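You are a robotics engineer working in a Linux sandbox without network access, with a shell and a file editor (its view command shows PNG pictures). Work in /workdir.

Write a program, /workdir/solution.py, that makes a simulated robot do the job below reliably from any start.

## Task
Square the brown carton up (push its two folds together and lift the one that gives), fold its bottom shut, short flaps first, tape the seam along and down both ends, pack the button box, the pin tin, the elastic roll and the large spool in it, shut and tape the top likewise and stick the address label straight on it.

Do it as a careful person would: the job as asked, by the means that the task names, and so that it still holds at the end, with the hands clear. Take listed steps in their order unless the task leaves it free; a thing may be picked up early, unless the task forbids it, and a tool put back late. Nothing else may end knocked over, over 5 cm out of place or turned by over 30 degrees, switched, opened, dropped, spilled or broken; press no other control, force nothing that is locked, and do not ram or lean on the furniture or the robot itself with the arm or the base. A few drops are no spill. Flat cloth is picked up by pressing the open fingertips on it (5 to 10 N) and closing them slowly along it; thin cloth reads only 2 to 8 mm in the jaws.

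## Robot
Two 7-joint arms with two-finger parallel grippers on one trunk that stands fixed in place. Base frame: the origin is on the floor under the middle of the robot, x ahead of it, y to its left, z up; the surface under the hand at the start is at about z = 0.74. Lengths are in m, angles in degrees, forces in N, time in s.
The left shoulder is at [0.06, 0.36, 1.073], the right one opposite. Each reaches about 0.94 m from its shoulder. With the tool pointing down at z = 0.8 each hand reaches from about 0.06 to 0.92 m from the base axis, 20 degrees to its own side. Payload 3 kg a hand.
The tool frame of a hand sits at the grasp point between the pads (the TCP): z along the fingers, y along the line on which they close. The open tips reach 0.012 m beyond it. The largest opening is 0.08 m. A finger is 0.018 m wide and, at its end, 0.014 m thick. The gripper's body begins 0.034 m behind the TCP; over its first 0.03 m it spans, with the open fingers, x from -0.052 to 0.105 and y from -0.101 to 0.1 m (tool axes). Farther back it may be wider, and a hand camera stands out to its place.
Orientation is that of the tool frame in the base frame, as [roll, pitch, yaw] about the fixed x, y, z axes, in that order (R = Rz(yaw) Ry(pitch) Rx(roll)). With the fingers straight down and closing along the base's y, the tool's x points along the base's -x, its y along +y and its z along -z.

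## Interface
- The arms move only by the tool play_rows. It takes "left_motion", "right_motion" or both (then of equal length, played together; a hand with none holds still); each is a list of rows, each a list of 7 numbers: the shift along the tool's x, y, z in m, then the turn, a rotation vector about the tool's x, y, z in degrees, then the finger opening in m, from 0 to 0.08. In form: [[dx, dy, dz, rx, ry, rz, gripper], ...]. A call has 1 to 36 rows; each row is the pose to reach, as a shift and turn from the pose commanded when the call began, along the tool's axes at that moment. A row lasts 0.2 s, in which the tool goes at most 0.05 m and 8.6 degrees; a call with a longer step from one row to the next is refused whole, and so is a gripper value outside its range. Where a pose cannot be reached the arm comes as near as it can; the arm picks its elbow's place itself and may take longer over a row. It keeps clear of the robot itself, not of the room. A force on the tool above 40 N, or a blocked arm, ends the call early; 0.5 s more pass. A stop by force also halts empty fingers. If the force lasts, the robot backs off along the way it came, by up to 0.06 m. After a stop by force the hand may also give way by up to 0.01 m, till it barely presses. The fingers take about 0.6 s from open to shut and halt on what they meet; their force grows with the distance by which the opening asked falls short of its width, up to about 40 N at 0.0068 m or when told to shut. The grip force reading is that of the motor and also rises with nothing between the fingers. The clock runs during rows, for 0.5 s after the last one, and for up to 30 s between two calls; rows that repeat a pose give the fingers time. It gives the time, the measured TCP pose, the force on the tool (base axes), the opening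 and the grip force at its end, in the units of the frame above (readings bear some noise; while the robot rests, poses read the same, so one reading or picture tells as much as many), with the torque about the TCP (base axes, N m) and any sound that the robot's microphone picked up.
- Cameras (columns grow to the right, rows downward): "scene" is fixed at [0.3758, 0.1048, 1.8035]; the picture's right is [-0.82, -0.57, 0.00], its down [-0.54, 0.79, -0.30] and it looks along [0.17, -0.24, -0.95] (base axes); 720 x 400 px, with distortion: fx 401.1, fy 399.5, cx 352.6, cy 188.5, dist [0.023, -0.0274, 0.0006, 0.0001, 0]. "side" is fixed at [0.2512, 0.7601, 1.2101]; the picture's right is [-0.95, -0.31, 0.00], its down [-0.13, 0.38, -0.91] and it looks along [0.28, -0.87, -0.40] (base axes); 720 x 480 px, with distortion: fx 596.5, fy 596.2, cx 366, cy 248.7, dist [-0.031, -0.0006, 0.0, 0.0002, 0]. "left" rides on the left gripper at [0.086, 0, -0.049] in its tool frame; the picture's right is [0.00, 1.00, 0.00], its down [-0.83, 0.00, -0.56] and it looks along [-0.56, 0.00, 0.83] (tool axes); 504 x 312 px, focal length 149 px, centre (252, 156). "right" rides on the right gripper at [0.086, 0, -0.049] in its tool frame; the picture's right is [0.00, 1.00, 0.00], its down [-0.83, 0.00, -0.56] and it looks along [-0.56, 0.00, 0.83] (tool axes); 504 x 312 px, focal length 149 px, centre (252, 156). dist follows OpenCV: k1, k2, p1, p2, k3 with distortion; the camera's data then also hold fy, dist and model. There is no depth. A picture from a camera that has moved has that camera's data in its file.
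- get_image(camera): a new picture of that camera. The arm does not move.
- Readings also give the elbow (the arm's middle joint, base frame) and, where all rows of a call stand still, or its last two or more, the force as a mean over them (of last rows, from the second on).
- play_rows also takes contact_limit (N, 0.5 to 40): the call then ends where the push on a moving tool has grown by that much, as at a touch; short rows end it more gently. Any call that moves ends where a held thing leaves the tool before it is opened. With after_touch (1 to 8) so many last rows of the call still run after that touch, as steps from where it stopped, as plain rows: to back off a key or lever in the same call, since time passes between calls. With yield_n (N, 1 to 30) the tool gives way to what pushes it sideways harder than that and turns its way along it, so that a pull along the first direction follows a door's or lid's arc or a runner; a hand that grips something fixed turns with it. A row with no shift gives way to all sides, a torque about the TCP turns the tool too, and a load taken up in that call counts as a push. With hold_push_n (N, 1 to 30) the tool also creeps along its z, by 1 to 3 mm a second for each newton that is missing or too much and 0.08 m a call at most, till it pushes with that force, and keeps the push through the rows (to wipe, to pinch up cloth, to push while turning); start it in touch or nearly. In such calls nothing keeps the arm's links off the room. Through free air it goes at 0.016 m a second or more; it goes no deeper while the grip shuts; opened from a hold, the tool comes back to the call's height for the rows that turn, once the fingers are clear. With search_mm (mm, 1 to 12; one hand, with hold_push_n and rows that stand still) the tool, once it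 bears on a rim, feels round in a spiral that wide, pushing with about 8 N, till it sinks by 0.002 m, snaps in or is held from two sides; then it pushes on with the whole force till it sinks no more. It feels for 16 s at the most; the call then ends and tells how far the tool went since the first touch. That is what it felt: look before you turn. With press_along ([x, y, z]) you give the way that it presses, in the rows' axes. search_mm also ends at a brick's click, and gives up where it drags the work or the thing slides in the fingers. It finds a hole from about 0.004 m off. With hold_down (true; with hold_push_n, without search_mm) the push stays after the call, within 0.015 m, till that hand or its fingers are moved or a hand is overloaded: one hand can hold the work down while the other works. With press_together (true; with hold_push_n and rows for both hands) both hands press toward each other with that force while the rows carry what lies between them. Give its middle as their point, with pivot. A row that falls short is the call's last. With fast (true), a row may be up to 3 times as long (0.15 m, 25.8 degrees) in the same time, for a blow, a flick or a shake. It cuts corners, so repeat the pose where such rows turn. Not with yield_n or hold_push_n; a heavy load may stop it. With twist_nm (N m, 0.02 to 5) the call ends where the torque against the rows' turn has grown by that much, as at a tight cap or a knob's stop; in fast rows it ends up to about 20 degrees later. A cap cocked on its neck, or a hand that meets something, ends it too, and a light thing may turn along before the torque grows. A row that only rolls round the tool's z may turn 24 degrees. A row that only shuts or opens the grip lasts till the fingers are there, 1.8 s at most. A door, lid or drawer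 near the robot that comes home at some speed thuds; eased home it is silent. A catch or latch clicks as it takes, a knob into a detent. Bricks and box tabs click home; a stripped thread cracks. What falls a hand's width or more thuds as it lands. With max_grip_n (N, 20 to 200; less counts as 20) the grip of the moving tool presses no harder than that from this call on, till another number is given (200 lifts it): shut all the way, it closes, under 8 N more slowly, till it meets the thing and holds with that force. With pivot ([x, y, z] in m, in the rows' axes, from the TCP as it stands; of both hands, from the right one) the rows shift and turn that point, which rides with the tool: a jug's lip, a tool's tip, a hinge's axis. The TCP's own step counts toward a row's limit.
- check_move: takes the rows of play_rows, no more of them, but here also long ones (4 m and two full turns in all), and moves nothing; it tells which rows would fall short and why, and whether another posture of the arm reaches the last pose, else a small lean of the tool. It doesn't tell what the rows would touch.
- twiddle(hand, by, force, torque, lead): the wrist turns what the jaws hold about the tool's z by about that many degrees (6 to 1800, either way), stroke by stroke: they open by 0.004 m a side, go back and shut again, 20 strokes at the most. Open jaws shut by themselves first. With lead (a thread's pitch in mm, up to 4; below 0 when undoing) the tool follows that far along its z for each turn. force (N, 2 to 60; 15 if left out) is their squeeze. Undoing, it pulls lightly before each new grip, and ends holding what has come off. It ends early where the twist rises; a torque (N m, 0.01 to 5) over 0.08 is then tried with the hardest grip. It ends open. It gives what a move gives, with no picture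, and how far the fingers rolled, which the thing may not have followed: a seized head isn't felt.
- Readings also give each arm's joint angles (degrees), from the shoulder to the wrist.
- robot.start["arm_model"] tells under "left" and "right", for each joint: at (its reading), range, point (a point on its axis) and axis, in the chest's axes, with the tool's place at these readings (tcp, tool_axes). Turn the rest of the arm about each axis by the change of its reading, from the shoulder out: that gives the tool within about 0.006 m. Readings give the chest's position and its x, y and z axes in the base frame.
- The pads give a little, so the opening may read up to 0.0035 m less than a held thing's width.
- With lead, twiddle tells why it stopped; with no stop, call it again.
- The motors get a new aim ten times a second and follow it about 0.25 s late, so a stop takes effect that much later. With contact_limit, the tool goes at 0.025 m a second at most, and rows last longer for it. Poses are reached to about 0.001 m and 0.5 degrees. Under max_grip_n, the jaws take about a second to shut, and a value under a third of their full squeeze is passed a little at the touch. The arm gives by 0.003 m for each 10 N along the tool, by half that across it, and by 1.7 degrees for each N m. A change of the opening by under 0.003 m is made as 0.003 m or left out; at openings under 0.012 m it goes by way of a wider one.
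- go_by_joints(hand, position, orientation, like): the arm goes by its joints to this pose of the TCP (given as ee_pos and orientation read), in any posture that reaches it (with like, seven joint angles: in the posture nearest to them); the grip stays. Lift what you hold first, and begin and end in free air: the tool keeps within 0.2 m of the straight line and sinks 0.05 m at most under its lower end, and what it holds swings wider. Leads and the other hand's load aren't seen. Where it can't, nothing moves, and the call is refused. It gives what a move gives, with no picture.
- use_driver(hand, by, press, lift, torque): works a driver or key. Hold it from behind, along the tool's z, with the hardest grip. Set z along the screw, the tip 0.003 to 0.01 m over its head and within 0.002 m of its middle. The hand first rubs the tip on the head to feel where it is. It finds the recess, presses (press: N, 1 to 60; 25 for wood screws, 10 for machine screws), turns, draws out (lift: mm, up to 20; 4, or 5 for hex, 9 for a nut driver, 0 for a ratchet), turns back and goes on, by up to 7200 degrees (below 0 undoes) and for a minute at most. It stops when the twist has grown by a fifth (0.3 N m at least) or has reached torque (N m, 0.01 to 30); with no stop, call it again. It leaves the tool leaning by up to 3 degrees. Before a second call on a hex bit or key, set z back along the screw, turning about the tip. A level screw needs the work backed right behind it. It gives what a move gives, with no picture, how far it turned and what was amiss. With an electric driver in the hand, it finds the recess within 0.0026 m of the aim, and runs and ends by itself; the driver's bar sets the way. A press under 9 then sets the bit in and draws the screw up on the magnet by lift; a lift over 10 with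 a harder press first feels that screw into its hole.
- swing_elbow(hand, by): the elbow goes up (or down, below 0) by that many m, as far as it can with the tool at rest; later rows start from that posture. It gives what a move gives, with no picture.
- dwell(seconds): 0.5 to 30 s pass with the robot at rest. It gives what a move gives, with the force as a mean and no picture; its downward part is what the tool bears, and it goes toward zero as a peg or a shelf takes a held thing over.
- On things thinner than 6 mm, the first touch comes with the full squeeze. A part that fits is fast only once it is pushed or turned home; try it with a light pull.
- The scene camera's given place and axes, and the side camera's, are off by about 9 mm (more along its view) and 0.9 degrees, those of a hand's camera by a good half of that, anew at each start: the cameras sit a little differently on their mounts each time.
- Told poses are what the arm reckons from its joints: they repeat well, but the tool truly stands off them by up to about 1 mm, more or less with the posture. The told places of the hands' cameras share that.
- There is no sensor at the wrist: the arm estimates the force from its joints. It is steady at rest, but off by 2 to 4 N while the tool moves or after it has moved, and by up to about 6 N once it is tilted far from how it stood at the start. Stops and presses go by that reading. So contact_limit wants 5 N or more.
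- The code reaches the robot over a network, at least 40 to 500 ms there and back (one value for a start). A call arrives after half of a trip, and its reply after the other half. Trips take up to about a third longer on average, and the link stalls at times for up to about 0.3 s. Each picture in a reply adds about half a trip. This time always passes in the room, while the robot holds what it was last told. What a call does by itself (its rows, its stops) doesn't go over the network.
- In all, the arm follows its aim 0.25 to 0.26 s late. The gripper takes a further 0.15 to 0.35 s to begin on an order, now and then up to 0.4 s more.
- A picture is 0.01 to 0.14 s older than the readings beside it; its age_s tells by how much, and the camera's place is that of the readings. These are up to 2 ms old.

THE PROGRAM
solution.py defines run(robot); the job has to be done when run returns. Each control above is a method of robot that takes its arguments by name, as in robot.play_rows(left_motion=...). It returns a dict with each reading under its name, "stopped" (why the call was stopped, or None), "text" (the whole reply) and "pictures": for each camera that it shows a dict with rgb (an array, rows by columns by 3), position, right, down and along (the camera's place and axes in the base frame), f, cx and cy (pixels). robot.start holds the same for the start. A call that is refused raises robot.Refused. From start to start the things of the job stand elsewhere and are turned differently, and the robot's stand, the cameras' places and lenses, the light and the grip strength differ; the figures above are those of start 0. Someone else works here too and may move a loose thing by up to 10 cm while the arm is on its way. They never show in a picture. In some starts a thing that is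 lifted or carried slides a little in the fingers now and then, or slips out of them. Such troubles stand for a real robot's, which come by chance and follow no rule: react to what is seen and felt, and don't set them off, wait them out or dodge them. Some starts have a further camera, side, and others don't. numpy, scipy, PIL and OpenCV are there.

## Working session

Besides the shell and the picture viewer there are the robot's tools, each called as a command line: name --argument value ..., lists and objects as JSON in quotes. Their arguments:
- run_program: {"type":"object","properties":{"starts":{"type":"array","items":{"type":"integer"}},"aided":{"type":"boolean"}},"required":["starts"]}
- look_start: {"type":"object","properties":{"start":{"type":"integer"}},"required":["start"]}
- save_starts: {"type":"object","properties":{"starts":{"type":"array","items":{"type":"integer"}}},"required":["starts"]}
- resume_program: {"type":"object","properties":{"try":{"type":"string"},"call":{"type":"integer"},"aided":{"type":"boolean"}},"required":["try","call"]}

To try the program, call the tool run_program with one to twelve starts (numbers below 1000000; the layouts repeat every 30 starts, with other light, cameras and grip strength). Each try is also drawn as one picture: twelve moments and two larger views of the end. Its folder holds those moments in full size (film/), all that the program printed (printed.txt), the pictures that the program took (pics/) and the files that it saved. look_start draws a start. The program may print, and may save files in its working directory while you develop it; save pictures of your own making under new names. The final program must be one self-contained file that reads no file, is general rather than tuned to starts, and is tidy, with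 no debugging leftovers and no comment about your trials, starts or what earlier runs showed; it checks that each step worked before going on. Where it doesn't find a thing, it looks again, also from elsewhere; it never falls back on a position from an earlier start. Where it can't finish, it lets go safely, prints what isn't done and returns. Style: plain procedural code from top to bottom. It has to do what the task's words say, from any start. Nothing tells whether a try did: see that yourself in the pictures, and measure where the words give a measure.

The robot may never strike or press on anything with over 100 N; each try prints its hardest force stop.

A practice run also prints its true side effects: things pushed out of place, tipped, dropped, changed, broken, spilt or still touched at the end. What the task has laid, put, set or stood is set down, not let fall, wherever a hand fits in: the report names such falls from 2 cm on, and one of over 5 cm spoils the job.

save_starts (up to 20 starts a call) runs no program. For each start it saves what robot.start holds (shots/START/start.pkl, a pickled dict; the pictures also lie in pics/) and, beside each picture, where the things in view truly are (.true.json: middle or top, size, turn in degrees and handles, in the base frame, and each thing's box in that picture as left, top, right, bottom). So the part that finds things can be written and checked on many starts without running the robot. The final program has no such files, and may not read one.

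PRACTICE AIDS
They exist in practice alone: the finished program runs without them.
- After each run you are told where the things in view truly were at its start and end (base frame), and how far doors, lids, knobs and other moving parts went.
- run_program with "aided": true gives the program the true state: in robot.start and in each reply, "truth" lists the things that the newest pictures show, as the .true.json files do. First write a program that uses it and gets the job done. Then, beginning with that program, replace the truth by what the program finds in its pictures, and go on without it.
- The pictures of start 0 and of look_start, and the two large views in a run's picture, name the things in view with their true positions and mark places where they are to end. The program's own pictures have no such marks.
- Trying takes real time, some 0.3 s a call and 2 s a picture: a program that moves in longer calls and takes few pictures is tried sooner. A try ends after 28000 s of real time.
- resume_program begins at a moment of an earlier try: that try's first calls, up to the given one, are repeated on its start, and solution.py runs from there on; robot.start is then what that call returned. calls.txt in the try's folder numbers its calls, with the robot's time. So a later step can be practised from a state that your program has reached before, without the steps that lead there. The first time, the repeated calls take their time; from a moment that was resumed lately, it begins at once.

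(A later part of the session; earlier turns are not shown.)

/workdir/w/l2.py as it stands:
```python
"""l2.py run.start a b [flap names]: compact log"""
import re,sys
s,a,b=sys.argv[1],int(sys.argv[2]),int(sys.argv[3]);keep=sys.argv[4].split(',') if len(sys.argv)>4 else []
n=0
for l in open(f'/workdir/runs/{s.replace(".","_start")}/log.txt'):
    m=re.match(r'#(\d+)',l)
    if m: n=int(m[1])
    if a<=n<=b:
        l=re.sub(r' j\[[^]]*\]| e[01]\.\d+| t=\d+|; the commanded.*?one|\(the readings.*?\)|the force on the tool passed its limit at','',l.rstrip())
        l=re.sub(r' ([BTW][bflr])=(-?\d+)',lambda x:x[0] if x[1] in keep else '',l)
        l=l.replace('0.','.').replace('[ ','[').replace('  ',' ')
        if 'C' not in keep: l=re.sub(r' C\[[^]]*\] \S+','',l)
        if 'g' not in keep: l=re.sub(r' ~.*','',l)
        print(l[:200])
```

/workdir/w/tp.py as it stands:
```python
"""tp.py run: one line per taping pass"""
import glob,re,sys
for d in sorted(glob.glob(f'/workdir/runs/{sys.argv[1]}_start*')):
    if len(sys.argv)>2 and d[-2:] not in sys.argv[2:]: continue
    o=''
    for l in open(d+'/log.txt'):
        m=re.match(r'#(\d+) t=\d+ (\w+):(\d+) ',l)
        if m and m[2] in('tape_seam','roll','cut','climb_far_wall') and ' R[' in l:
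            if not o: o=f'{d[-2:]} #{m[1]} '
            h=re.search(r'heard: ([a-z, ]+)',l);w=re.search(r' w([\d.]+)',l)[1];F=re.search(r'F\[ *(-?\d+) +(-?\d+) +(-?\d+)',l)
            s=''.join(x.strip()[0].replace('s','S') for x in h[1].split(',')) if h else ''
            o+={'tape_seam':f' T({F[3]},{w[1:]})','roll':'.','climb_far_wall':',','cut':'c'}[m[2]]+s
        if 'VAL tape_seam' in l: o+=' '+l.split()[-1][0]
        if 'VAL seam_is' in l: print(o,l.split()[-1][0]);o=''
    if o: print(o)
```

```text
truly, at the end (base frame, m): brown carton middle [0.457, 0.001, 0.792], turned 2.0 degrees; button box middle [0.446, 0.252, 0.76], turned -87.0 degrees; brown carton inside top [0.459, -0.072, 0.75], turned 2.0 degrees; pin tin middle [0.446, 0.148, 0.758], turned -95.0 degrees; elastic roll middle [0.534, 0.252, 0.76], turned -90.0 degrees; large spool middle [0.534, 0.148, 0.776], turned -90.0 degrees; address label middle [0.642, 0.158, 0.815], turned -90.0 degrees; brown carton front top flap middle [0.457, 0.008, 0.878], turned to -6.2 degrees (shut 90.0, open 0.0); brown carton back top flap middle [0.467, -0.151, 0.882], turned to -18.9 degrees (shut 90.0, open 0.0); brown carton right top flap middle [0.564, -0.064, 0.877], turned to -0.0 degrees (shut 90.0, open 0.0); brown carton left top flap middle [0.361, -0.071, 0.877], turned to 1.0 degrees (shut 90.0, open 0.0); brown carton back wall middle [0.467, -0.142, 0.798], turned to 92.2 degrees (shut 90.0, open 0.0); brown carton front bottom flap middle [0.458, -0.037, 0.743], turned to 90.3 degrees (shut 90.0, open 0.0); brown carton right wall middle [0.564, -0.067, 0.795], turned to 87.8 degrees (shut 90.0, open 0.0); brown carton left wall middle [0.36, -0.074, 0.795], turned to 87.8 degrees (shut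 90.0, open 0.0); brown carton left bottom flap middle [0.396, -0.074, 0.748], turned to 89.9 degrees (shut 90.0, open 0.0)
truly, parts that move: brown carton left wall turns from 90 (shut) to 0 (open) degrees: 2 at the start, 2 to 135 on the way, 87.8 at the end; brown carton left bottom flap turns from 90 (shut) to 0 (open) degrees: 0 at the start, 0 to 153.9 on the way, 89.9 at the end; brown carton front bottom flap turns from 90 (shut) to 0 (open) degrees: 0 at the start, 0 to 90.4 on the way, 90.3 at the end; brown carton back wall turns from 90 (shut) to 0 (open) degrees: 178 at the start, 45 to 178 on the way, 92.2 at the end; brown carton left top flap turns from 90 (shut) to 0 (open) degrees: 0 at the start, 0 to 1 on the way, 1 at the end; brown carton front top flap turns from 90 (shut) to 0 (open) degrees: 0 at the start, -6.2 to 2.3 on the way, -6.2 at the end; brown carton back bottom flap turns from 90 (shut) to 0 (open) degrees: 0 at the start, -0.4 to 90.4 on the way, 90 at the end; brown carton back top flap turns from 90 (shut) to 0 (open) degrees: 0 at the start, -18.9 to 5.6 on the way, -18.9 at the end
TROUBLE in packing call 193 : stopped in row 17 (left hand): the force on the tool passed its limit at 46 N (the readings are from after the stop); the commanded pose is now the measured one ['pack_all:1803', 'spread_long_flaps:1479', 'both:226']
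cps {1: 15, 2: 49, 3: 62, 4: 115, 5: 169, 6: 190} t=458

start 106: the program ran to its end; ended at 1051 s after 463 calls; force stops 0; side effects: button box was let fall 4 cm into its place; pin tin was let fall 4 cm into its place; picture: runs/105_start106/film.png
truly, at the start (base frame, m): brown carton middle [0.622, -0.071, 0.742], turned -116.0 degrees; button box middle [0.612, 0.222, 0.76], turned 171.0 degrees; brown carton inside top [0.582, -0.051, 0.813], turned -116.0 degrees; pin tin middle [0.511, 0.244, 0.758], turned 163.0 degrees; elastic roll middle [0.593, 0.136, 0.76], turned 168.0 degrees; large spool middle [0.492, 0.159, 0.776], turned 168.0 degrees; address label middle [0.725, 0.176, 0.815], turned -95.0 degrees; notions board middle [0.552, 0.19, 0.744], turned 168.0 degrees; brown carton back top flap middle [0.639, -0.234, 0.751], turned to 0.0 degrees (shut 90.0, open 0.0); label feeder middle [0.751, 0.174, 0.777], turned -95.0 degrees; brown carton back wall middle [0.561, -0.197, 0.751], turned to 178.0 degrees (shut 90.0, open 0.0); red tape gun middle [0.626, -0.417, 0.769], turned 9.0 degrees; grey cardigan middle [0.745, 0.409, 0.768], its own corners (two of the hem, then the upper outer ends) [[0.753, 0.483, 0.743], [0.815, 0.33, 0.743], [0.744, 0.355, 0.745], [0.688, 0.411, 0.742]], the middle of its top edge [0.802, 0.437, 0.742], 16% lying open; brown carton front top flap middle [0.699, -0.108, 0.742], turned to 0.0 degrees (shut 90.0, open 0.0); brown carton left top flap middle [0.709, -0.079, 0.748], turned to 0.0 degrees (shut 90.0, open 0.0); brown carton back bottom flap middle [0.483, -0.159, 0.751], turned to 0.0 degrees (shut 90.0, open 0.0)
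truly, at the end (base frame, m): brown carton middle [0.579, -0.125, 0.792], turned 3.0 degrees; button box middle [0.639, -0.182, 0.759], turned -177.0 degrees; brown carton inside top [0.582, -0.196, 0.748], turned 3.0 degrees; pin tin middle [0.523, -0.185, 0.757], turned -176.0 degrees; elastic roll middle [0.58, -0.221, 0.755], turned 120.0 degrees; large spool middle [0.579, -0.173, 0.771], turned 170.0 degrees; address label middle [0.581, -0.198, 0.845], turned -87.0 degrees; notions board middle [0.552, 0.19, 0.744], turned 168.0 degrees; red tape gun middle [0.627, -0.416, 0.769], turned 9.0 degrees; orange shorts middle [0.725, -0.644, 0.782], its own corners (two of the hem, then the upper outer ends) [[0.677, -0.617, 0.741], [0.712, -0.701, 0.741], [0.763, -0.669, 0.744], [0.762, -0.619, 0.741]], the middle of its top edge [0.799, -0.625, 0.742], 19% lying open; label feeder middle [0.751, 0.174, 0.777], turned -95.0 degrees; brown carton front top flap middle [0.58, -0.16, 0.843], turned to 90.3 degrees (shut 90.0, open 0.0); brown carton back top flap middle [0.585, -0.233, 0.843], turned to 90.2 degrees (shut 90.0, open 0.0); brown carton back wall middle [0.586, -0.268, 0.792], turned to 90.6 degrees (shut 90.0, open 0.0); brown carton left top flap middle [0.516, -0.199, 0.839], turned to 90.0 degrees (shut 90.0, open 0.0); brown carton right top flap middle [0.648, -0.194, 0.839], turned to 90.0 degrees (shut 90.0, open 0.0)
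truly, parts that move: brown carton back top flap turns from 90 (shut) to 0 (open) degrees: 0 at the start, -148.6 to 90.3 on the way, 90.2 at the end; brown carton back wall turns from 90 (shut) to 0 (open) degrees: 178 at the start, 45 to 178 on the way, 90.6 at the end; brown carton front top flap turns from 90 (shut) to 0 (open) degrees: 0 at the start, -153.6 to 90.3 on the way, 90.3 at the end; brown carton left top flap turns from 90 (shut) to 0 (open) degrees: 0 at the start, 0 to 145 on the way, 90 at the end; brown carton back bottom flap turns from 90 (shut) to 0 (open) degrees: 0 at the start, -0.5 to 90.3 on the way, 90 at the end; brown carton right bottom flap turns from 90 (shut) to 0 (open) degrees: -0 at the start, -0 to 148.6 on the way, 89.7 at the end; brown carton left bottom flap turns from 90 (shut) to 0 (open) degrees: 0 at the start, 0 to 148.9 on the way, 89.7 at the end; brown carton front bottom flap turns from 90 (shut) to 0 (open) degrees: 0 at the start, 0 to 90.3 on the way, 90 at the end
cps {1: 15, 2: 49, 3: 62, 4: 113, 5: 164, 6: 185, 7: 264, 8: 309, 9: 360, 10: 411, 11: 463} t=1050

start 108: the program ran to its end; ended at 964 s after 476 calls; force stops 0; side effects: button box was let fall 4 cm into its place; pin tin was let fall 3 cm into its place; elastic roll was let fall 4 cm into its place; picture: runs/105_start108/film.png
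truly, at the start (base frame, m): brown carton middle [0.671, -0.059, 0.742], turned -85.0 degrees; button box middle [0.61, 0.269, 0.76], turned -176.0 degrees; brown carton inside top [0.627, -0.064, 0.813], turned -85.0 degrees; pin tin middle [0.506, 0.267, 0.758], turned 176.0 degrees; elastic roll middle [0.611, 0.181, 0.76], turned -179.0 degrees; large spool middle [0.507, 0.179, 0.776], turned -179.0 degrees; address label middle [0.804, 0.122, 0.815], turned -68.0 degrees; notions board middle [0.558, 0.224, 0.744], turned -179.0 degrees; brown carton back bottom flap middle [0.598, -0.207, 0.751], turned to 0.0 degrees (shut 90.0, open 0.0); brown carton back wall middle [0.684, -0.199, 0.751], turned to 178.0 degrees (shut 90.0, open 0.0); brown carton right bottom flap middle [0.605, -0.236, 0.744], turned to -0.0 degrees (shut 90.0, open 0.0); brown carton back top flap middle [0.77, -0.191, 0.751], turned to 0.0 degrees (shut 90.0, open 0.0); brown carton front bottom flap middle [0.585, -0.068, 0.742], turned to 0.0 degrees (shut 90.0, open 0.0); brown carton left bottom flap middle [0.586, -0.037, 0.748], turned to 0.0 degrees (shut 90.0, open 0.0); brown carton left wall middle [0.668, -0.029, 0.748], turned to 2.0 degrees (shut 90.0, open 0.0); brown carton front top flap middle [0.757, -0.051, 0.742], turned to 0.0 degrees (shut 90.0, open 0.0)
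truly, at the end (base frame, m): brown carton middle [0.631, -0.131, 0.792], turned -1.0 degrees; button box middle [0.687, -0.195, 0.759], turned -176.0 degrees; brown carton inside top [0.629, -0.203, 0.748], turned -1.0 degrees; pin tin middle [0.565, -0.19, 0.757], turned 175.0 degrees; elastic roll middle [0.628, -0.236, 0.755], turned 164.0 degrees; large spool middle [0.629, -0.181, 0.771], turned -178.0 degrees; address label middle [0.639, -0.201, 0.845], turned -90.0 degrees; notions board middle [0.558, 0.224, 0.744], turned -179.0 degrees; red tape gun middle [0.688, -0.484, 0.769], turned 22.0 degrees; brown carton front top flap middle [0.63, -0.167, 0.843], turned to 90.3 degrees (shut 90.0, open 0.0); brown carton back top flap middle [0.629, -0.239, 0.843], turned to 90.2 degrees (shut 90.0, open 0.0); orange shorts middle [0.775, -0.694, 0.782], its own corners (two of the hem, then the upper outer ends) [[0.727, -0.667, 0.741], [0.762, -0.751, 0.741], [0.813, -0.719, 0.744], [0.812, -0.669, 0.741]], the middle of its top edge [0.849, -0.675, 0.742], 19% lying open; brown carton back wall middle [0.629, -0.275, 0.792], turned to 90.4 degrees (shut 90.0, open 0.0); label feeder middle [0.829, 0.131, 0.777], turned -68.0 degrees; brown carton left top flap middle [0.564, -0.202, 0.839], turned to 90.0 degrees (shut 90.0, open 0.0); brown carton right top flap middle [0.696, -0.205, 0.839], turned to 90.0 degrees (shut 90.0, open 0.0)
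truly, parts that move: brown carton back bottom flap turns from 90 (shut) to 0 (open) degrees: 0 at the start, -0.9 to 90.4 on the way, 90 at the end; brown carton back wall turns from 90 (shut) to 0 (open) degrees: 178 at the start, 45 to 178 on the way, 90.4 at the end; brown carton right bottom flap turns from 90 (shut) to 0 (open) degrees: -0 at the start, -0 to 163.3 on the way, 89.7 at the end; brown carton back top flap turns from 90 (shut) to 0 (open) degrees: 0 at the start, -154.1 to 90.3 on the way, 90.2 at the end; brown carton front bottom flap turns from 90 (shut) to 0 (open) degrees: 0 at the start, 0 to 90.3 on the way, 90 at the end; brown carton left bottom flap turns from 90 (shut) to 0 (open) degrees: 0 at the start, 0 to 150 on the way, 89.7 at the end; brown carton left wall turns from 90 (shut) to 0 (open) degrees: 2 at the start, 2 to 135 on the way, 89.6 at the end; brown carton front top flap turns from 90 (shut) to 0 (open) degrees: 0 at the start, -148.4 to 90.3 on the way, 90.3 at the end
cps {1: 15, 2: 49, 3: 62, 4: 115, 5: 168, 6: 189, 7: 268, 8: 313, 9: 364, 10: 424, 11: 476} t=964

start 110: the program ran to its end; ended at 1037 s after 479 calls; force stops 1, the hardest at 42 N; side effects: button box was let fall 4 cm into its place; pin tin was let fall 4 cm into its place; elastic roll was let fall 4 cm into its place; picture: runs/105_start110/film.png
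truly, at the start (base frame, m): brown carton middle [0.48, -0.15, 0.742], turned -90.0 degrees; button box middle [0.508, 0.112, 0.76], turned 168.0 degrees; brown carton inside top [0.435, -0.15, 0.813], turned -90.0 degrees; pin tin middle [0.408, 0.138, 0.758], turned 160.0 degrees; elastic roll middle [0.486, 0.026, 0.76], turned 165.0 degrees; large spool middle [0.386, 0.053, 0.776], turned 165.0 degrees; address label middle [0.619, 0.07, 0.815], turned -90.0 degrees; brown carton back top flap middle [0.566, -0.29, 0.751], turned to 0.0 degrees (shut 90.0, open 0.0); brown carton back wall middle [0.48, -0.29, 0.751], turned to 178.0 degrees (shut 90.0, open 0.0); label feeder middle [0.645, 0.07, 0.777], turned -90.0 degrees; red tape gun middle [0.51, -0.52, 0.769], turned 10.0 degrees; brown carton back bottom flap middle [0.394, -0.29, 0.751], turned to 0.0 degrees (shut 90.0, open 0.0); brown carton right bottom flap middle [0.398, -0.32, 0.744], turned to -0.0 degrees (shut 90.0, open 0.0); grey cardigan middle [0.645, 0.309, 0.768], its own corners (two of the hem, then the upper outer ends) [[0.653, 0.383, 0.743], [0.715, 0.23, 0.743], [0.644, 0.255, 0.745], [0.588, 0.311, 0.742]], the middle of its top edge [0.702, 0.337, 0.742], 16% lying open; brown carton front top flap middle [0.566, -0.15, 0.742], turned to 0.0 degrees (shut 90.0, open 0.0); notions board middle [0.447, 0.082, 0.744], turned 165.0 degrees
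truly, at the end (base frame, m): brown carton middle [0.518, -0.145, 0.792], turned 17.0 degrees; button box middle [0.593, -0.181, 0.759], turned -162.0 degrees; brown carton inside top [0.539, -0.214, 0.748], turned 17.0 degrees; pin tin middle [0.48, -0.216, 0.757], turned -162.0 degrees; elastic roll middle [0.547, -0.237, 0.756], turned 138.0 degrees; large spool middle [0.531, -0.189, 0.771], turned -177.0 degrees; address label middle [0.54, -0.213, 0.845], turned -72.0 degrees; red tape gun middle [0.51, -0.522, 0.769], turned 9.0 degrees; label feeder middle [0.644, 0.07, 0.777], turned -90.0 degrees; notions board middle [0.447, 0.082, 0.744], turned 165.0 degrees; orange shorts middle [0.625, -0.744, 0.782], its own corners (two of the hem, then the upper outer ends) [[0.577, -0.717, 0.741], [0.612, -0.801, 0.741], [0.663, -0.769, 0.744], [0.662, -0.719, 0.741]], the middle of its top edge [0.699, -0.725, 0.742], 19% lying open; grey cardigan middle [0.645, 0.309, 0.768], its own corners (two of the hem, then the upper outer ends) [[0.653, 0.383, 0.743], [0.715, 0.23, 0.743], [0.644, 0.255, 0.745], [0.588, 0.311, 0.742]], the middle of its top edge [0.702, 0.337, 0.742], 16% lying open; brown carton front top flap middle [0.528, -0.179, 0.843], turned to 90.2 degrees (shut 90.0, open 0.0); brown carton back top flap middle [0.553, -0.248, 0.843], turned to 90.2 degrees (shut 90.0, open 0.0); brown carton back wall middle [0.563, -0.282, 0.792], turned to 91.3 degrees (shut 90.0, open 0.0); brown carton left top flap middle [0.477, -0.233, 0.839], turned to 89.9 degrees (shut 90.0, open 0.0)
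truly, parts that move: brown carton back top flap turns from 90 (shut) to 0 (open) degrees: 0 at the start, -148.1 to 90.4 on the way, 90.2 at the end; brown carton back wall turns from 90 (shut) to 0 (open) degrees: 178 at the start, 45.3 to 178 on the way, 91.3 at the end; brown carton back bottom flap turns from 90 (shut) to 0 (open) degrees: 0 at the start, -0.6 to 90.4 on the way, 90 at the end; brown carton right bottom flap turns from 90 (shut) to 0 (open) degrees: -0 at the start, -0 to 149.1 on the way, 89.7 at the end; brown carton front top flap turns from 90 (shut) to 0 (open) degrees: 0 at the start, -154.2 to 90.3 on the way, 90.2 at the end; brown carton front bottom flap turns from 90 (shut) to 0 (open) degrees: 0 at the start, 0 to 90.4 on the way, 90 at the end; brown carton left bottom flap turns from 90 (shut) to 0 (open) degrees: 0 at the start, 0 to 149.6 on the way, 89.7 at the end; brown carton left top flap turns from 90 (shut) to 0 (open) degrees: 0 at the start, 0 to 145.3 on the way, 89.9 at the end
cps {1: 15, 2: 53, 3: 66, 4: 118, 5: 180, 6: 201, 7: 281, 8: 326, 9: 378, 10: 427, 11: 479} t=1036

start 111: the program ran to its end; ended at 996 s after 482 calls; force stops 1, the hardest at 40 N; side effects: button box was let fall 4 cm into its place; pin tin was let fall 4 cm into its place; picture: runs/105_start111/film.png
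truly, at the start (base frame, m): brown carton middle [0.609, -0.282, 0.742], turned -71.0 degrees; button box middle [0.496, 0.052, 0.76], turned -87.0 degrees; brown carton inside top [0.566, -0.296, 0.813], turned -71.0 degrees; pin tin middle [0.496, -0.052, 0.758], turned -95.0 degrees; elastic roll middle [0.584, 0.052, 0.76], turned -90.0 degrees; large spool middle [0.584, -0.052, 0.776], turned -90.0 degrees; address label middle [0.7, -0.041, 0.815], turned -78.0 degrees; notions board middle [0.54, 0.0, 0.744], turned -90.0 degrees; brown carton front bottom flap middle [0.527, -0.31, 0.742], turned to 0.0 degrees (shut 90.0, open 0.0); brown carton left bottom flap middle [0.521, -0.28, 0.748], turned to 0.0 degrees (shut 90.0, open 0.0); brown carton back bottom flap middle [0.572, -0.442, 0.751], turned to 0.0 degrees (shut 90.0, open 0.0); label feeder middle [0.725, -0.035, 0.777], turned -78.0 degrees; brown carton left wall middle [0.599, -0.253, 0.748], turned to 2.0 degrees (shut 90.0, open 0.0); brown carton back wall middle [0.654, -0.414, 0.751], turned to 178.0 degrees (shut 90.0, open 0.0); grey cardigan middle [0.745, 0.209, 0.768], its own corners (two of the hem, then the upper outer ends) [[0.753, 0.283, 0.743], [0.815, 0.13, 0.743], [0.744, 0.155, 0.745], [0.688, 0.211, 0.742]], the middle of its top edge [0.803, 0.237, 0.742], 16% lying open; brown carton left top flap middle [0.677, -0.227, 0.748], turned to 0.0 degrees (shut 90.0, open 0.0)
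truly, at the end (base frame, m): brown carton middle [0.606, -0.203, 0.792], turned 0.0 degrees; button box middle [0.664, -0.284, 0.759], turned 180.0 degrees; brown carton inside top [0.607, -0.274, 0.748], turned 0.0 degrees; pin tin middle [0.552, -0.291, 0.757], turned -178.0 degrees; elastic roll middle [0.604, -0.249, 0.755], turned -128.0 degrees; large spool middle [0.603, -0.305, 0.771], turned -89.0 degrees; address label middle [0.621, -0.274, 0.845], turned -88.0 degrees; red tape gun middle [0.629, -0.65, 0.769], turned 5.0 degrees; notions board middle [0.54, 0.0, 0.744], turned -90.0 degrees; label feeder middle [0.726, -0.036, 0.777], turned -78.0 degrees; grey cardigan middle [0.745, 0.209, 0.768], its own corners (two of the hem, then the upper outer ends) [[0.753, 0.283, 0.743], [0.815, 0.13, 0.743], [0.744, 0.155, 0.745], [0.688, 0.211, 0.742]], the middle of its top edge [0.803, 0.237, 0.742], 16% lying open; brown carton back top flap middle [0.61, -0.311, 0.843], turned to 90.2 degrees (shut 90.0, open 0.0); brown carton front top flap middle [0.606, -0.238, 0.843], turned to 90.3 degrees (shut 90.0, open 0.0); brown carton back wall middle [0.61, -0.346, 0.792], turned to 91.4 degrees (shut 90.0, open 0.0); orange shorts middle [0.725, -0.844, 0.782], its own corners (two of the hem, then the upper outer ends) [[0.677, -0.817, 0.741], [0.712, -0.901, 0.741], [0.764, -0.869, 0.744], [0.762, -0.819, 0.741]], the middle of its top edge [0.799, -0.825, 0.742], 19% lying open; brown carton left top flap middle [0.542, -0.274, 0.839], turned to 90.0 degrees (shut 90.0, open 0.0)
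truly, parts that move: brown carton front bottom flap turns from 90 (shut) to 0 (open) degrees: 0 at the start, 0 to 90.4 on the way, 90 at the end; brown carton left bottom flap turns from 90 (shut) to 0 (open) degrees: 0 at the start, 0 to 151.7 on the way, 89.7 at the end; brown carton back bottom flap turns from 90 (shut) to 0 (open) degrees: 0 at the start, 0 to 90.4 on the way, 90 at the end; brown carton left wall turns from 90 (shut) to 0 (open) degrees: 2 at the start, 2 to 135 on the way, 88.6 at the end; brown carton back wall turns from 90 (shut) to 0 (open) degrees: 178 at the start, 45 to 178 on the way, 91.4 at the end; brown carton left top flap turns from 90 (shut) to 0 (open) degrees: 0 at the start, 0 to 146.6 on the way, 90 at the end; brown carton front top flap turns from 90 (shut) to 0 (open) degrees: 0 at the start, -153 to 90.3 on the way, 90.3 at the end; brown carton right bottom flap turns from 90 (shut) to 0 (open) degrees: -0 at the start, -0 to 153.3 on the way, 89.7 at the end
cps {1: 15, 2: 49, 3: 62, 4: 115, 5: 179, 6: 200, 7: 281, 8: 329, 9: 382, 10: 430, 11: 482} t=996

start 113: the program ran to its end; ended at 936 s after 471 calls; force stops 0; side effects: button box was let fall 4 cm into its place; pin tin was let fall 4 cm into its place; elastic roll was let fall 4 cm into its place; picture: runs/105_start113/film.png
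truly, at the start (base frame, m): brown carton middle [0.53, -0.2, 0.742], turned -90.0 degrees; button box middle [0.446, 0.102, 0.76], turned -87.0 degrees; brown carton inside top [0.485, -0.2, 0.813], turned -90.0 degrees; pin tin middle [0.446, -0.002, 0.758], turned -95.0 degrees; elastic roll middle [0.534, 0.102, 0.76], turned -90.0 degrees; large spool middle [0.534, -0.002, 0.776], turned -90.0 degrees; address label middle [0.669, 0.02, 0.815], turned -90.0 degrees; brown carton back wall middle [0.53, -0.34, 0.751], turned to 178.0 degrees (shut 90.0, open 0.0); brown carton back top flap middle [0.616, -0.34, 0.751], turned to 0.0 degrees (shut 90.0, open 0.0); brown carton back bottom flap middle [0.444, -0.34, 0.751], turned to 0.0 degrees (shut 90.0, open 0.0); brown carton front top flap middle [0.616, -0.2, 0.742], turned to 0.0 degrees (shut 90.0, open 0.0); brown carton left wall middle [0.53, -0.17, 0.748], turned to 2.0 degrees (shut 90.0, open 0.0); brown carton left top flap middle [0.613, -0.17, 0.748], turned to 0.0 degrees (shut 90.0, open 0.0); brown carton front bottom flap middle [0.444, -0.2, 0.742], turned to 0.0 degrees (shut 90.0, open 0.0); brown carton left bottom flap middle [0.448, -0.17, 0.748], turned to 0.0 degrees (shut 90.0, open 0.0); notions board middle [0.49, 0.05, 0.744], turned -90.0 degrees
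truly, at the end (base frame, m): brown carton middle [0.553, -0.128, 0.792], turned 8.0 degrees; button box middle [0.623, -0.18, 0.759], turned 8.0 degrees; brown carton inside top [0.563, -0.199, 0.748], turned 8.0 degrees; pin tin middle [0.504, -0.196, 0.757], turned -172.0 degrees; elastic roll middle [0.565, -0.228, 0.755], turned -84.0 degrees; large spool middle [0.559, -0.176, 0.771], turned -83.0 degrees; address label middle [0.564, -0.198, 0.845], turned -82.0 degrees; red tape gun middle [0.562, -0.568, 0.769], turned 10.0 degrees; notions board middle [0.49, 0.05, 0.744], turned -90.0 degrees; label feeder middle [0.693, 0.021, 0.777], turned -90.0 degrees; grey cardigan middle [0.695, 0.259, 0.768], its own corners (two of the hem, then the upper outer ends) [[0.703, 0.333, 0.743], [0.765, 0.18, 0.743], [0.694, 0.205, 0.745], [0.638, 0.261, 0.742]], the middle of its top edge [0.753, 0.287, 0.742], 16% lying open; brown carton back top flap middle [0.57, -0.235, 0.843], turned to 90.3 degrees (shut 90.0, open 0.0); brown carton front top flap middle [0.558, -0.163, 0.843], turned to 90.3 degrees (shut 90.0, open 0.0); brown carton back wall middle [0.575, -0.27, 0.792], turned to 90.8 degrees (shut 90.0, open 0.0); brown carton left top flap middle [0.499, -0.208, 0.839], turned to 89.9 degrees (shut 90.0, open 0.0); orange shorts middle [0.675, -0.794, 0.782], its own corners (two of the hem, then the upper outer ends) [[0.627, -0.767, 0.741], [0.662, -0.851, 0.741], [0.713, -0.819, 0.744], [0.712, -0.769, 0.741]], the middle of its top edge [0.749, -0.775, 0.742], 19% lying open
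truly, parts that move: brown carton back wall turns from 90 (shut) to 0 (open) degrees: 178 at the start, 45 to 178 on the way, 90.8 at the end; brown carton back top flap turns from 90 (shut) to 0 (open) degrees: 0 at the start, -153 to 90.3 on the way, 90.3 at the end; brown carton back bottom flap turns from 90 (shut) to 0 (open) degrees: 0 at the start, 0 to 90.4 on the way, 90 at the end; brown carton front top flap turns from 90 (shut) to 0 (open) degrees: 0 at the start, -149.6 to 90.4 on the way, 90.3 at the end; brown carton left wall turns from 90 (shut) to 0 (open) degrees: 2 at the start, 2 to 135 on the way, 89.2 at the end; brown carton left top flap turns from 90 (shut) to 0 (open) degrees: 0 at the start, 0 to 148.1 on the way, 89.9 at the end; brown carton front bottom flap turns from 90 (shut) to 0 (open) degrees: 0 at the start, -0.1 to 90.4 on the way, 90 at the end; brown carton left bottom flap turns from 90 (shut) to 0 (open) degrees: 0 at the start, 0 to 152.6 on the way, 89.7 at the end
cps {1: 15, 2: 49, 3: 62, 4: 115, 5: 167, 6: 188, 7: 267, 8: 312, 9: 366, 10: 419, 11: 471} t=936

start 116: the program ran to its end; ended at 677 s after 304 calls; force stops 0; side effects: button box was let fall 3 cm into its place; pin tin was let fall 4 cm into its place; elastic roll was let fall 4 cm into its place; picture: runs/105_start116/film.png
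truly, at the start (base frame, m): brown carton middle [0.552, -0.135, 0.742], turned -70.0 degrees; button box middle [0.494, 0.066, 0.76], turned 5.0 degrees; brown carton inside top [0.51, -0.15, 0.813], turned -70.0 degrees; pin tin middle [0.598, 0.07, 0.758], turned -3.0 degrees; elastic roll middle [0.491, 0.154, 0.76], turned 2.0 degrees; large spool middle [0.595, 0.158, 0.776], turned 2.0 degrees; address label middle [0.736, 0.146, 0.815], turned -93.0 degrees; brown carton left bottom flap middle [0.464, -0.135, 0.748], turned to 0.0 degrees (shut 90.0, open 0.0); brown carton front bottom flap middle [0.471, -0.164, 0.742], turned to 0.0 degrees (shut 90.0, open 0.0); brown carton left wall middle [0.541, -0.106, 0.748], turned to 2.0 degrees (shut 90.0, open 0.0); brown carton back bottom flap middle [0.519, -0.296, 0.751], turned to 0.0 degrees (shut 90.0, open 0.0); brown carton back wall middle [0.6, -0.266, 0.751], turned to 178.0 degrees (shut 90.0, open 0.0); brown carton left top flap middle [0.619, -0.078, 0.748], turned to 0.0 degrees (shut 90.0, open 0.0); brown carton front top flap middle [0.633, -0.105, 0.742], turned to 0.0 degrees (shut 90.0, open 0.0); brown carton back top flap middle [0.681, -0.236, 0.751], turned to 0.0 degrees (shut 90.0, open 0.0); notions board middle [0.545, 0.112, 0.744], turned 2.0 degrees
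truly, at the end (base frame, m): brown carton middle [0.504, -0.219, 0.792], turned -1.0 degrees; button box middle [0.564, -0.276, 0.759], turned 2.0 degrees; brown carton inside top [0.503, -0.291, 0.748], turned -1.0 degrees; pin tin middle [0.447, -0.275, 0.757], turned -2.0 degrees; elastic roll middle [0.504, -0.311, 0.756], turned -3.0 degrees; large spool middle [0.595, 0.156, 0.776], turned 2.0 degrees; address label middle [0.736, 0.146, 0.815], turned -93.0 degrees; brown carton left top flap middle [0.403, -0.29, 0.875], turned to 0.1 degrees (shut 90.0, open 0.0); brown carton right top flap middle [0.607, -0.292, 0.875], turned to -0.0 degrees (shut 90.0, open 0.0); brown carton back top flap middle [0.506, -0.398, 0.844], turned to -88.9 degrees (shut 90.0, open 0.0); brown carton front top flap middle [0.504, -0.183, 0.844], turned to -89.2 degrees (shut 90.0, open 0.0); brown carton back wall middle [0.506, -0.363, 0.793], turned to 91.8 degrees (shut 90.0, open 0.0); brown carton left wall middle [0.403, -0.29, 0.792], turned to 88.2 degrees (shut 90.0, open 0.0); brown carton right wall middle [0.607, -0.292, 0.792], turned to 88.2 degrees (shut 90.0, open 0.0); brown carton back bottom flap middle [0.507, -0.327, 0.742], turned to 89.9 degrees (shut 90.0, open 0.0); brown carton left bottom flap middle [0.439, -0.289, 0.746], turned to 89.8 degrees (shut 90.0, open 0.0)
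truly, parts that move: brown carton left bottom flap turns from 90 (shut) to 0 (open) degrees: 0 at the start, 0 to 149.1 on the way, 89.8 at the end; brown carton front bottom flap turns from 90 (shut) to 0 (open) degrees: 0 at the start, -0.1 to 90.3 on the way, 90.2 at the end; brown carton left wall turns from 90 (shut) to 0 (open) degrees: 2 at the start, 2 to 134.9 on the way, 88.2 at the end; brown carton back bottom flap turns from 90 (shut) to 0 (open) degrees: 0 at the start, 0 to 90.3 on the way, 89.9 at the end; brown carton back wall turns from 90 (shut) to 0 (open) degrees: 178 at the start, 45.1 to 178 on the way, 91.8 at the end; brown carton left top flap turns from 90 (shut) to 0 (open) degrees: 0 at the start, 0 to 0.1 on the way, 0.1 at the end; brown carton front top flap turns from 90 (shut) to 0 (open) degrees: 0 at the start, -152.8 to 1.5 on the way, -89.2 at the end; brown carton back top flap turns from 90 (shut) to 0 (open) degrees: 0 at the start, -152.3 to 3 on the way, -88.9 at the end
TROUBLE in packing call 302 : a pose is out of reach ['pack_all:1809', 'pack:1634', 'g:39']
cps {1: 15, 2: 49, 3: 62, 4: 115, 5: 168, 6: 189} t=675
```

```bash
cd /workdir; python w/l2.py 105.88 26 51 C,Wl; echo; python w/l2.py 105.103 168 195 C,Tf,Tb; grep -o "'flat spot.*" runs/105_start103/log.txt
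```

```text
#26 drag_flat:983 R[.399 -.171 .764] F[4 -1 10] w79.9 C[.404,-.107,.742] -91/0 Wl=2
#27 drag_flat:985 R[.398 -.171 .79 ] F[-1 -2 1] w79.9 C[.404,-.107,.742] -91/0 Wl=2
#28 rest:828 L[.42 .168 1.08 ] F[-1 0 0] w79.9 R[.42 -.511 1.079] F[0 -2 2] w79.9 C[.404,-.107,.742] -91/0 Wl=2
#29 reach:239 L[.42 .168 1.08 ] F[-1 0 0] w79.9 C[.404,-.107,.742] -91/0 Wl=2
#30 reach:239 R[.42 -.511 1.08 ] F[-1 -4 2] w79.9 C[.404,-.107,.742] -91/0 Wl=2
  FIT flat carton spot_carton [.401 -.177 -.863] s=.59 err=-1.5,-.2,.1° C[.404,-.107,.742] -91/0 Wl=2
#33 square_up:1017 L[.402 .015 .784] F[-1 1 0] w.0/22 R[.402 -.37 .785] F[-1 -1 0] w.0/20 C[.404,-.107,.742] -91/0 Wl=2
#34 square_up:1019 L[.402 .015 .757] F[0 -2 1] w.0/22 R[.402 -.37 .759] F[0 -2 1] w.0/20 C[.404,-.107,.742] -91/0 Wl=2
#35 square_up:1020 L[.402 .016 .753] F[1 1 1] w.0/22 R[.402 -.37 .755] F[0 -2 0] w.0/20 C[.404,-.107,.742] -91/0 Wl=2
#36 square_up:1023 L[.403 .007 .752] F[-1 10 1] w.0/22 R[.402 -.348 .755] F[0 -14 1] w.0/19 C[.403,-.101,.742] -91/0 Wl=2
#37 square_up:1026 L[.402 .006 .753] F[0 7 -1] w.0/22 R[.402 -.335 .817] F[-1 -7 0] w.0/20 C[.4,-.103,.742] -90/0 Wl=28
#38 square_up:1030 L[.403 -.089 .761] F[0 7 -4] w.0/22 R[.403 -.342 .89 ] F[-4 -10 25] w.0/20 C[.401,-.202,.749] -90/4 Wl=79
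#39 square_up:1033 L[.403 -.071 .763] F[-1 5 1] w.0/22 R[.403 -.299 .893] F[-3 -5 24] w.0/20 C[.401,-.201,.742] -90/0 Wl=93
#40 square_up:1036 L[.403 -.05 .776] F[0 2 0] w.0/22 !! stopped in row 1 (right hand): 40 N C[.402,-.159,.742] -90/0 Wl=74
#41 square_up:1036 L[.401 -.022 .876] F[1 0 -1] w.0/22 C[.402,-.146,.742] -90/0 Wl=40
#42 square_up:1036 L[.401 .063 1.052] F[-1 0 0] w.0/22 C[.402,-.146,.742] -90/0 Wl=40
#43 square_up:1037 R[.401 -.217 .848] F[-3 -1 1] w.0 C[.402,-.142,.742] -90/0 Wl=38
#44 square_up:1038 R[.402 -.35 .933] F[-1 0 1] w.0 C[.402,-.142,.742] -90/0 Wl=38
#45 rest:828 L[.42 .124 1.08 ] F[0 0 0] w79.9 R[.421 -.554 1.08 ] F[-1 1 0] w79.9 C[.402,-.142,.742] -90/0 Wl=38
#46 reach:239 L[.42 .125 1.08 ] F[0 -1 0] w79.9 C[.402,-.142,.742] -90/0 Wl=38
#47 reach:239 R[.42 -.556 1.08 ] F[-2 -4 2] w79.9 C[.402,-.142,.742] -90/0 Wl=38
  FIT carton spot_carton [.41 -.191 .699] s=.21 err=8.2,8.0,.7° C[.402,-.142,.742] -90/0 Wl=38
  FIT carton find [.333 -.153 1.086] s=.20 err=-68.7,45.9,1.1° C[.402,-.142,.742] -90/0 Wl=38
  FIT carton spot_carton [.384 -.189 .259] s=.19 err=-18.0,1.3,.3° C[.402,-.142,.742] -90/0 Wl=38
  FIT carton find [.463 -.188 -.469] s=.21 err=61.0,11.2,-.5° C[.402,-.142,.742] -90/0 Wl=38
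  FIT carton spot_carton [.391 -.191 .46 ] s=.26 err=-11.1,7.9,.5° C[.402,-.142,.742] -90/0 Wl=38
  FIT carton find [.391 -.191 .529] s=.26 err=-11.2,7.7,.5° C[.402,-.142,.742] -90/0 Wl=38
  FIT carton spot_carton [.398 -.223 -.884] s=.28 err=-4.5,-24.6,-.9° C[.402,-.142,.742] -90/0 Wl=38
  FIT carton find [.398 -.224 -.88 ] s=.28 err=-4.5,-24.7,-.9° C[.402,-.142,.742] -90/0 Wl=38
  FIT carton spot_carton [.401 -.188 -.209] s=.35 err=-1.2,1.6,-.2° C[.402,-.142,.742] -90/0 Wl=38
  FIT carton find [.401 -.205 -.196] s=.33 err=-1.1,-6.2,-.2° C[.402,-.142,.742] -90/0 Wl=38
  FIT carton spot_carton [.402 -.199 .521] s=.34 err=.5,-.5,.5° C[.402,-.142,.742] -90/0 Wl=38
  FIT carton find [.402 -.199 .52 ] s=.34 err=.5,-.5,.5° C[.402,-.142,.742] -90/0 Wl=38
  FIT carton spot_carton [.407 -.222 1.213] s=.26 err=4.6,-23.5,1.2° C[.402,-.142,.742] -90/0 Wl=38
  FIT carton find [.326 -.223 -1.106] s=.20 err=-76.0,-24.0,-1.1° C[.402,-.142,.742] -90/0 Wl=38
  FIT carton spot_carton [.41 -.191 .699] s=.21 err=8.2,8.0,.7° C[.402,-.142,.742] -90/0 Wl=38
  FIT carton find [.333 -.153 1.086] s=.20 err=-68.7,45.9,1.1° C[.402,-.142,.742] -90/0 Wl=38

#170 tip_over:1069 L[.538 -.096 .905] F[-4 -4 1] w29.5 R[.57 -.32 .905] F[0 -2 -1] w3.2 C[.56,-.133,.861] -170/90 Tf=2
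#171 tip_over:1071 L[.539 -.109 .875] F[-3 -4 0] w29.5 R[.569 -.307 .874] F[0 -1 -1] w3.2 C[.56,-.133,.861] -170/90 Tf=2
#172 tip_over:1072 L[.543 -.121 .874] F[-4 5 2] w29.8 R[.566 -.294 .874] F[1 -10 -2] w3.2 C[.563,-.134,.861] -171/90
#173 tip_over:1074 L[.544 -.121 .884] F[-4 5 -1] w29.8 R[.567 -.294 .884] F[-1 -9 -4] w3.4 C[.563,-.134,.871] -171/90
#174 tip_over:1075 L[.476 -.045 .868] F[-2 5 -3] w3.0 R[.476 -.22 .869] F[-3 -11 1] w3.4 C[.464,-.06,.851] -127/91
#175 tip_over:1079 L[.477 -.046 .86 ] F[0 5 2] w29.5 R[.476 -.221 .86 ] F[-2 -12 4] w3.7 C[.465,-.06,.844] -90/92
#176 tip_over:1081 L[.475 -.033 .861] F[-3 -5 1] w29.5 R[.476 -.233 .859] F[0 0 1] w3.2 C[.463,-.061,.844] -90/92
#177 tip_over:1082 L[.475 .005 1.001] F[-2 -5 0] w29.5 R[.475 -.271 1.001] F[-1 -1 -2] w3.2 C[.463,-.061,.844] -90/92
#178 tip_over:1069 L[.435 -.021 .893] F[-4 -6 0] w29.5 R[.436 -.246 .892] F[0 -2 -3] w3.2 C[.463,-.061,.844] -90/92
#179 tip_over:1071 L[.435 -.033 .863] F[-3 -5 -1] w29.5 R[.437 -.233 .862] F[-1 -2 -2] w3.2 C[.463,-.061,.844] -90/92
#180 tip_over:1072 L[.435 -.045 .862] F[-7 6 3] w29.3 R[.437 -.22 .863] F[-1 -11 -1] w3.4 C[.463,-.06,.844] -90/92
#181 tip_over:1074 L[.436 -.045 .87 ] F[-4 5 -4] w3.0 R[.438 -.22 .872] F[0 -9 0] w3.4 C[.464,-.06,.851] -89/91
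#182 tip_over:1075 L[.479 -.046 .824] F[-5 6 1] w29.8 R[.481 -.221 .824] F[2 -11 -2] w3.2 C[.46,-.062,.798] -1/90
#183 tip_over:1079 L[.479 -.046 .818] F[-5 6 9] w3.0 R[.481 -.222 .818] F[1 -11 6] w3.2 C[.46,-.062,.792] -1/90
#184 tip_over:1081 L[.478 -.034 .816] F[-3 -5 0] w29.5 R[.48 -.233 .816] F[0 -2 -1] w3.2 C[.459,-.062,.792] 0/90
#185 tip_over:1082 L[.479 .004 .957] F[-4 -4 -1] w29.5 R[.48 -.271 .957] F[0 0 -1] w3.2 C[.459,-.062,.792] 0/90
#186 rest:828 L[.42 .206 1.08 ] F[-3 -4 1] w79.7 R[.421 -.473 1.08 ] F[0 2 -1] w79.9 C[.459,-.062,.792] 0/90
#187 reach:239 L[.42 .207 1.08 ] F[0 0 2] w79.7 C[.459,-.062,.792] 0/90
#188 reach:239 R[.421 -.472 1.08 ] F[-2 0 -2] w79.9 C[.459,-.062,.792] 0/90
  FIT carton spot_carton [.461 -.134 1.555] s=.59 err=2.4,.2,1.6° C[.459,-.062,.792] 0/90
=== checkpoint 6 190
#191 spread_long_flaps:1477 L[.461 -.081 .947] F[0 -1 2] w.0/33 R[.462 -.187 .949] F[1 -1 -1] w.0/31 C[.459,-.062,.792] 0/90
#192 spread_long_flaps:1478 L[.46 -.08 .908] F[-1 -2 2] w.0/33 R[.463 -.186 .909] F[-1 0 2] w.0/31 C[.459,-.062,.792] 0/90
#193 spread_long_flaps:1479 L[.46 -.008 .883] F[0 0 7] w9.9 R[.464 -.261 .865] F[1 -1 -2] w.0/31 !! stopped in row 17 (left hand): 46 N C[.457,.001,.792] 2/88 Tb=-19 Tf=-6
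'flat spot': array([ 0.443 , -0.1479,  0.    ]), 'spot': array([ 0.46  , -0.1329,  0.    ]), 'tape spot': array([ 0.5544, -0.2   ,  0.    ])}
```

```bash
cd /workdir; python w/l2.py 105.116 186 304 | grep -v "FIT\|VAL" | awk 'NR<8 || NR>72' | cut -c1-170; grep -o "'flat spot.*" runs/105_start116/log.txt; python w/tp.py 105
```

```text
#186 reach:239 L[.465 .14 1.08 ] F[-1 -1 0] w79.6
#187 reach:239 R[.465 -.54 1.08 ] F[-1 0 -1] w8.1
=== checkpoint 6 189
#190 spread_long_flaps:1477 L[.506 -.147 .949] F[-1 1 2] w.0/18 R[.505 -.252 .948] F[-1 1 0] w.0/26
#191 spread_long_flaps:1478 L[.506 -.147 .908] F[-1 0 2] w.0/18 R[.506 -.252 .908] F[0 0 2] w.0/25
#192 spread_long_flaps:1479 L[.506 -.094 .813] F[-1 4 2] w.0/18 R[.506 -.306 .813] F[0 -4 2] w.0/25
#193 spread_long_flaps:1479 L[.506 -.094 .813] F[-1 3 2] w.0/18 R[.506 -.306 .813] F[0 -4 2] w.0/25
#276 grip_item:1565 L[.492 .153 .771] F[0 -1 1] w73.8
#277 grip_item:1566 L[.492 .153 .771] F[0 -1 1] w52.9/19
#278 let_into_carton:1594 L[.492 .153 .79 ] F[0 0 0] w52.9/19
#279 let_into_carton:1595 L[.492 .149 .908] F[0 -1 0] w33.8 !! stopped in row 6 (left hand): the held thing left the tool
#280 colours_in_carton:1616 L[.533 -.279 .999] F[0 -1 -1] w8.1 !! left hand out of reach, approached as far as the arm can: row 13 (row 13: the arm is stretched; short by
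#282 colours_in_carton:1618 L[.534 -.078 .999] F[-1 1 1] w8.1
#283 look_around:924 L[.534 -.078 1. ] F[0 -1 1] w8.1
#284 look_around:926 L[.492 .149 1.061] F[0 0 0] w8.1
#286 look_around:926 L[.562 .29 1.06 ] F[1 0 2] w8.1
#288 reach:239 L[.501 .164 .906] F[0 -1 1] w8.1
#289 close_in:954 L[.501 .164 .906] F[0 0 0] w8.1
#291 close_in:954 L[.502 .164 .816] F[0 -1 1] w8.1
#293 grip_item:1564 L[.502 .165 .801] F[-1 -1 1] w74.0
#294 grip_item:1565 L[.503 .165 .771] F[0 0 1] w74.0
#295 grip_item:1566 L[.503 .165 .771] F[0 0 1] w53.0/18
#296 let_into_carton:1594 L[.502 .164 .791] F[0 -1 0] w53.0/18
#297 let_into_carton:1595 L[.504 -.305 .909] F[1 0 0] w53.0/18
#298 let_into_carton:1597 L[.503 -.311 .835] F[-1 0 1] w53.0/18
#299 let_into_carton:1599 L[.504 -.312 .81 ] F[0 0 2] w53.0/18 !! stopped in row 10 (left hand): the force on the tool changed by as much as was asked; the commanded pose
#300 let_into_carton:1608 L[.504 -.311 .81 ] F[-1 0 2] w6.0
#301 let_into_carton:1609 L[.503 -.305 .899] F[1 -1 0] w6.0
#302 colours_in_carton:1616 L[.502 -.304 .977] F[0 1 1] w6.0 !! left hand out of reach, approached as far as the arm can: row 3 (row 3: the arm is stretched; short by .02
'flat spot': array([ 0.495, -0.2  ,  0.   ]), 'spot': array([ 0.505, -0.2  ,  0.   ]), 'tape spot': array([ 0.5777, -0.2   ,  0.    ])}
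03 #131  T(-6,1.8),,r,r,r T(-6,1.8).....r T(4,1.8)rrr T(4,2.0)rrr T(-6,1.8).r.r..rccccccS T(-6,1.8) T(-6,1.8) T T
06 #128  T(-5,1.9),,,r,r,r T(-4,1.9)...r. T(3,1.9)rrr T(1,2.2)rrr T(-5,1.9).r.r..rccccS T(-4,2.1) T(-4,2.1) T T
06 #376  T(-4,1.9),r,r,r T(-4,1.9)......r T(2,1.9)rrr T(1,2.4)rrrr T(-4,1.9)..r.r..rcSr T(-6,2.6)S T(-3,2.6) T T
08 #130  T(-2,1.9),,r,r,r T(-4,1.9)..r T(7,1.9)rrr T(4,2.0)rrrr T(-2,1.9).r.r....rcccccccS T(-2,1.9) T(-4,1.9) T T
08 #380  T(-4,1.9),,,r,r,r T(-5,1.9)....r T(4,1.9)rr T(5,2.0)rrrr T(-5,1.9).r..r...........rcSr T(-6,1.9)S T(-4,1.9) T T
10 #134  T(-4,1.9),,,r,r,r T(-6,1.9).......r T(3,1.9)rrr T(4,2.1)rrrr T(-6,1.9).r..r....rcccccccS T(-6,1.9) T(-7,1.9) T T
10 #394  T(-5,1.9),r,r,r T(-6,1.9).....r T(3,1.9)rr T(3,2.0)rrrr T(-4,1.9).r.r...rcSr T(-6,1.9)S T(-5,1.9) T T
11 #139  T(-3,2.0),r,r,r T(-4,2.0)......r T(6,2.0)rrr T(5,2.3)rrrr T(-2,2.0).r.r...r.ccccccS T(-4,2.0) T(-3,2.0) T T
11 #399  T(-2,2.0),r,r,r T(-3,2.0)..r T(5,2.0)rr T(4,2.0)rrrrr T(-2,2.0).r.r...rcSr T(-4,2.0)S T(-4,2.0) T T
13 #130  T(-7,2.0),,r,,r,r T(-8,2.0)r... T(0,2.0)rrr T(-3,2.5)rrrr T(-8,2.0).r.r...rccccccS T(-8,2.5) T(-9,2.5) T T
13 #382  T(-8,2.0),,,r,,r,,r T(-10,2.0)....r T(2,2.0)rr T(-4,2.5)rrrrr T(-9,2.0).r.r....rcSr T(-9,2.8)S T(-9,2.8) T T
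16 #130  T(-3,1.9),,r,,r,r T(-4,1.9)...r T(4,1.9)rrr T(5,2.3)rrrr T(-3,1.9).r.r...rccccccS T(-4,1.9) T(-4,1.9) T T
48 #128  T(-2,2.0),,,r,,r,,r T(-3,2.0)r... T(9,2.0)rr T(4,2.8)rrrrr T(-2,2.0).r.r..r.ccccccS T(-3,3.0) T(-2,3.0) T T
48 #390  T(-2,2.0),r,,r,,r T(-2,2.0).....r T(9,2.0)rrr T(4,2.6)rrrr T(-1,2.0).r..r..rcSr T(-4,3.4)S T(-2,3.4) T T
79 #166  T(-3,2.1),,,r,,r,,r T(-3,2.1)...r T(6,2.1)rrr T(4,2.6)rrrr T(-3,2.1).r....r..rccccccS T(-4,2.3) T(-4,2.3) T T
79 #450  T(-3,2.1),,r,,r,r T(-4,2.1).....r T(5,2.1)rrr T(1,2.3)rrrr T(-1,2.1).r.r..rcSr T(-3,2.8)S T(-3,2.8) T T
92 #131  T(-4,2.0),,r,r,r T(-4,2.0)r.... T(2,2.0)rrr T(2,2.0)rrr T(-6,2.0).r.r...rcccccS T(-6,2.0) T(-5,2.0) T T
92 #408  T(-5,2.0),r,r,r T(-5,2.0)......r T(5,2.0)rrr T(7,2.0)rrrr T(-4,2.0)...r..r...rcSr T(-4,2.0)S T(-4,2.0) T T
99 #131  T(0,1.8),r,r,r T(-2,1.8)r... T(7,1.8)rrr T(6,2.1)rrr T(0,1.8).r.r...rccccccS T(-2,2.1) T(-2,2.1) T T
99 #398  T(-2,1.8),r,r,r T(-3,1.8).......r T(5,1.8)rr T(5,2.4)rrrrr T(0,1.8).r.r..rcSr T(-3,2.1)S T(-2,2.1) T T
```

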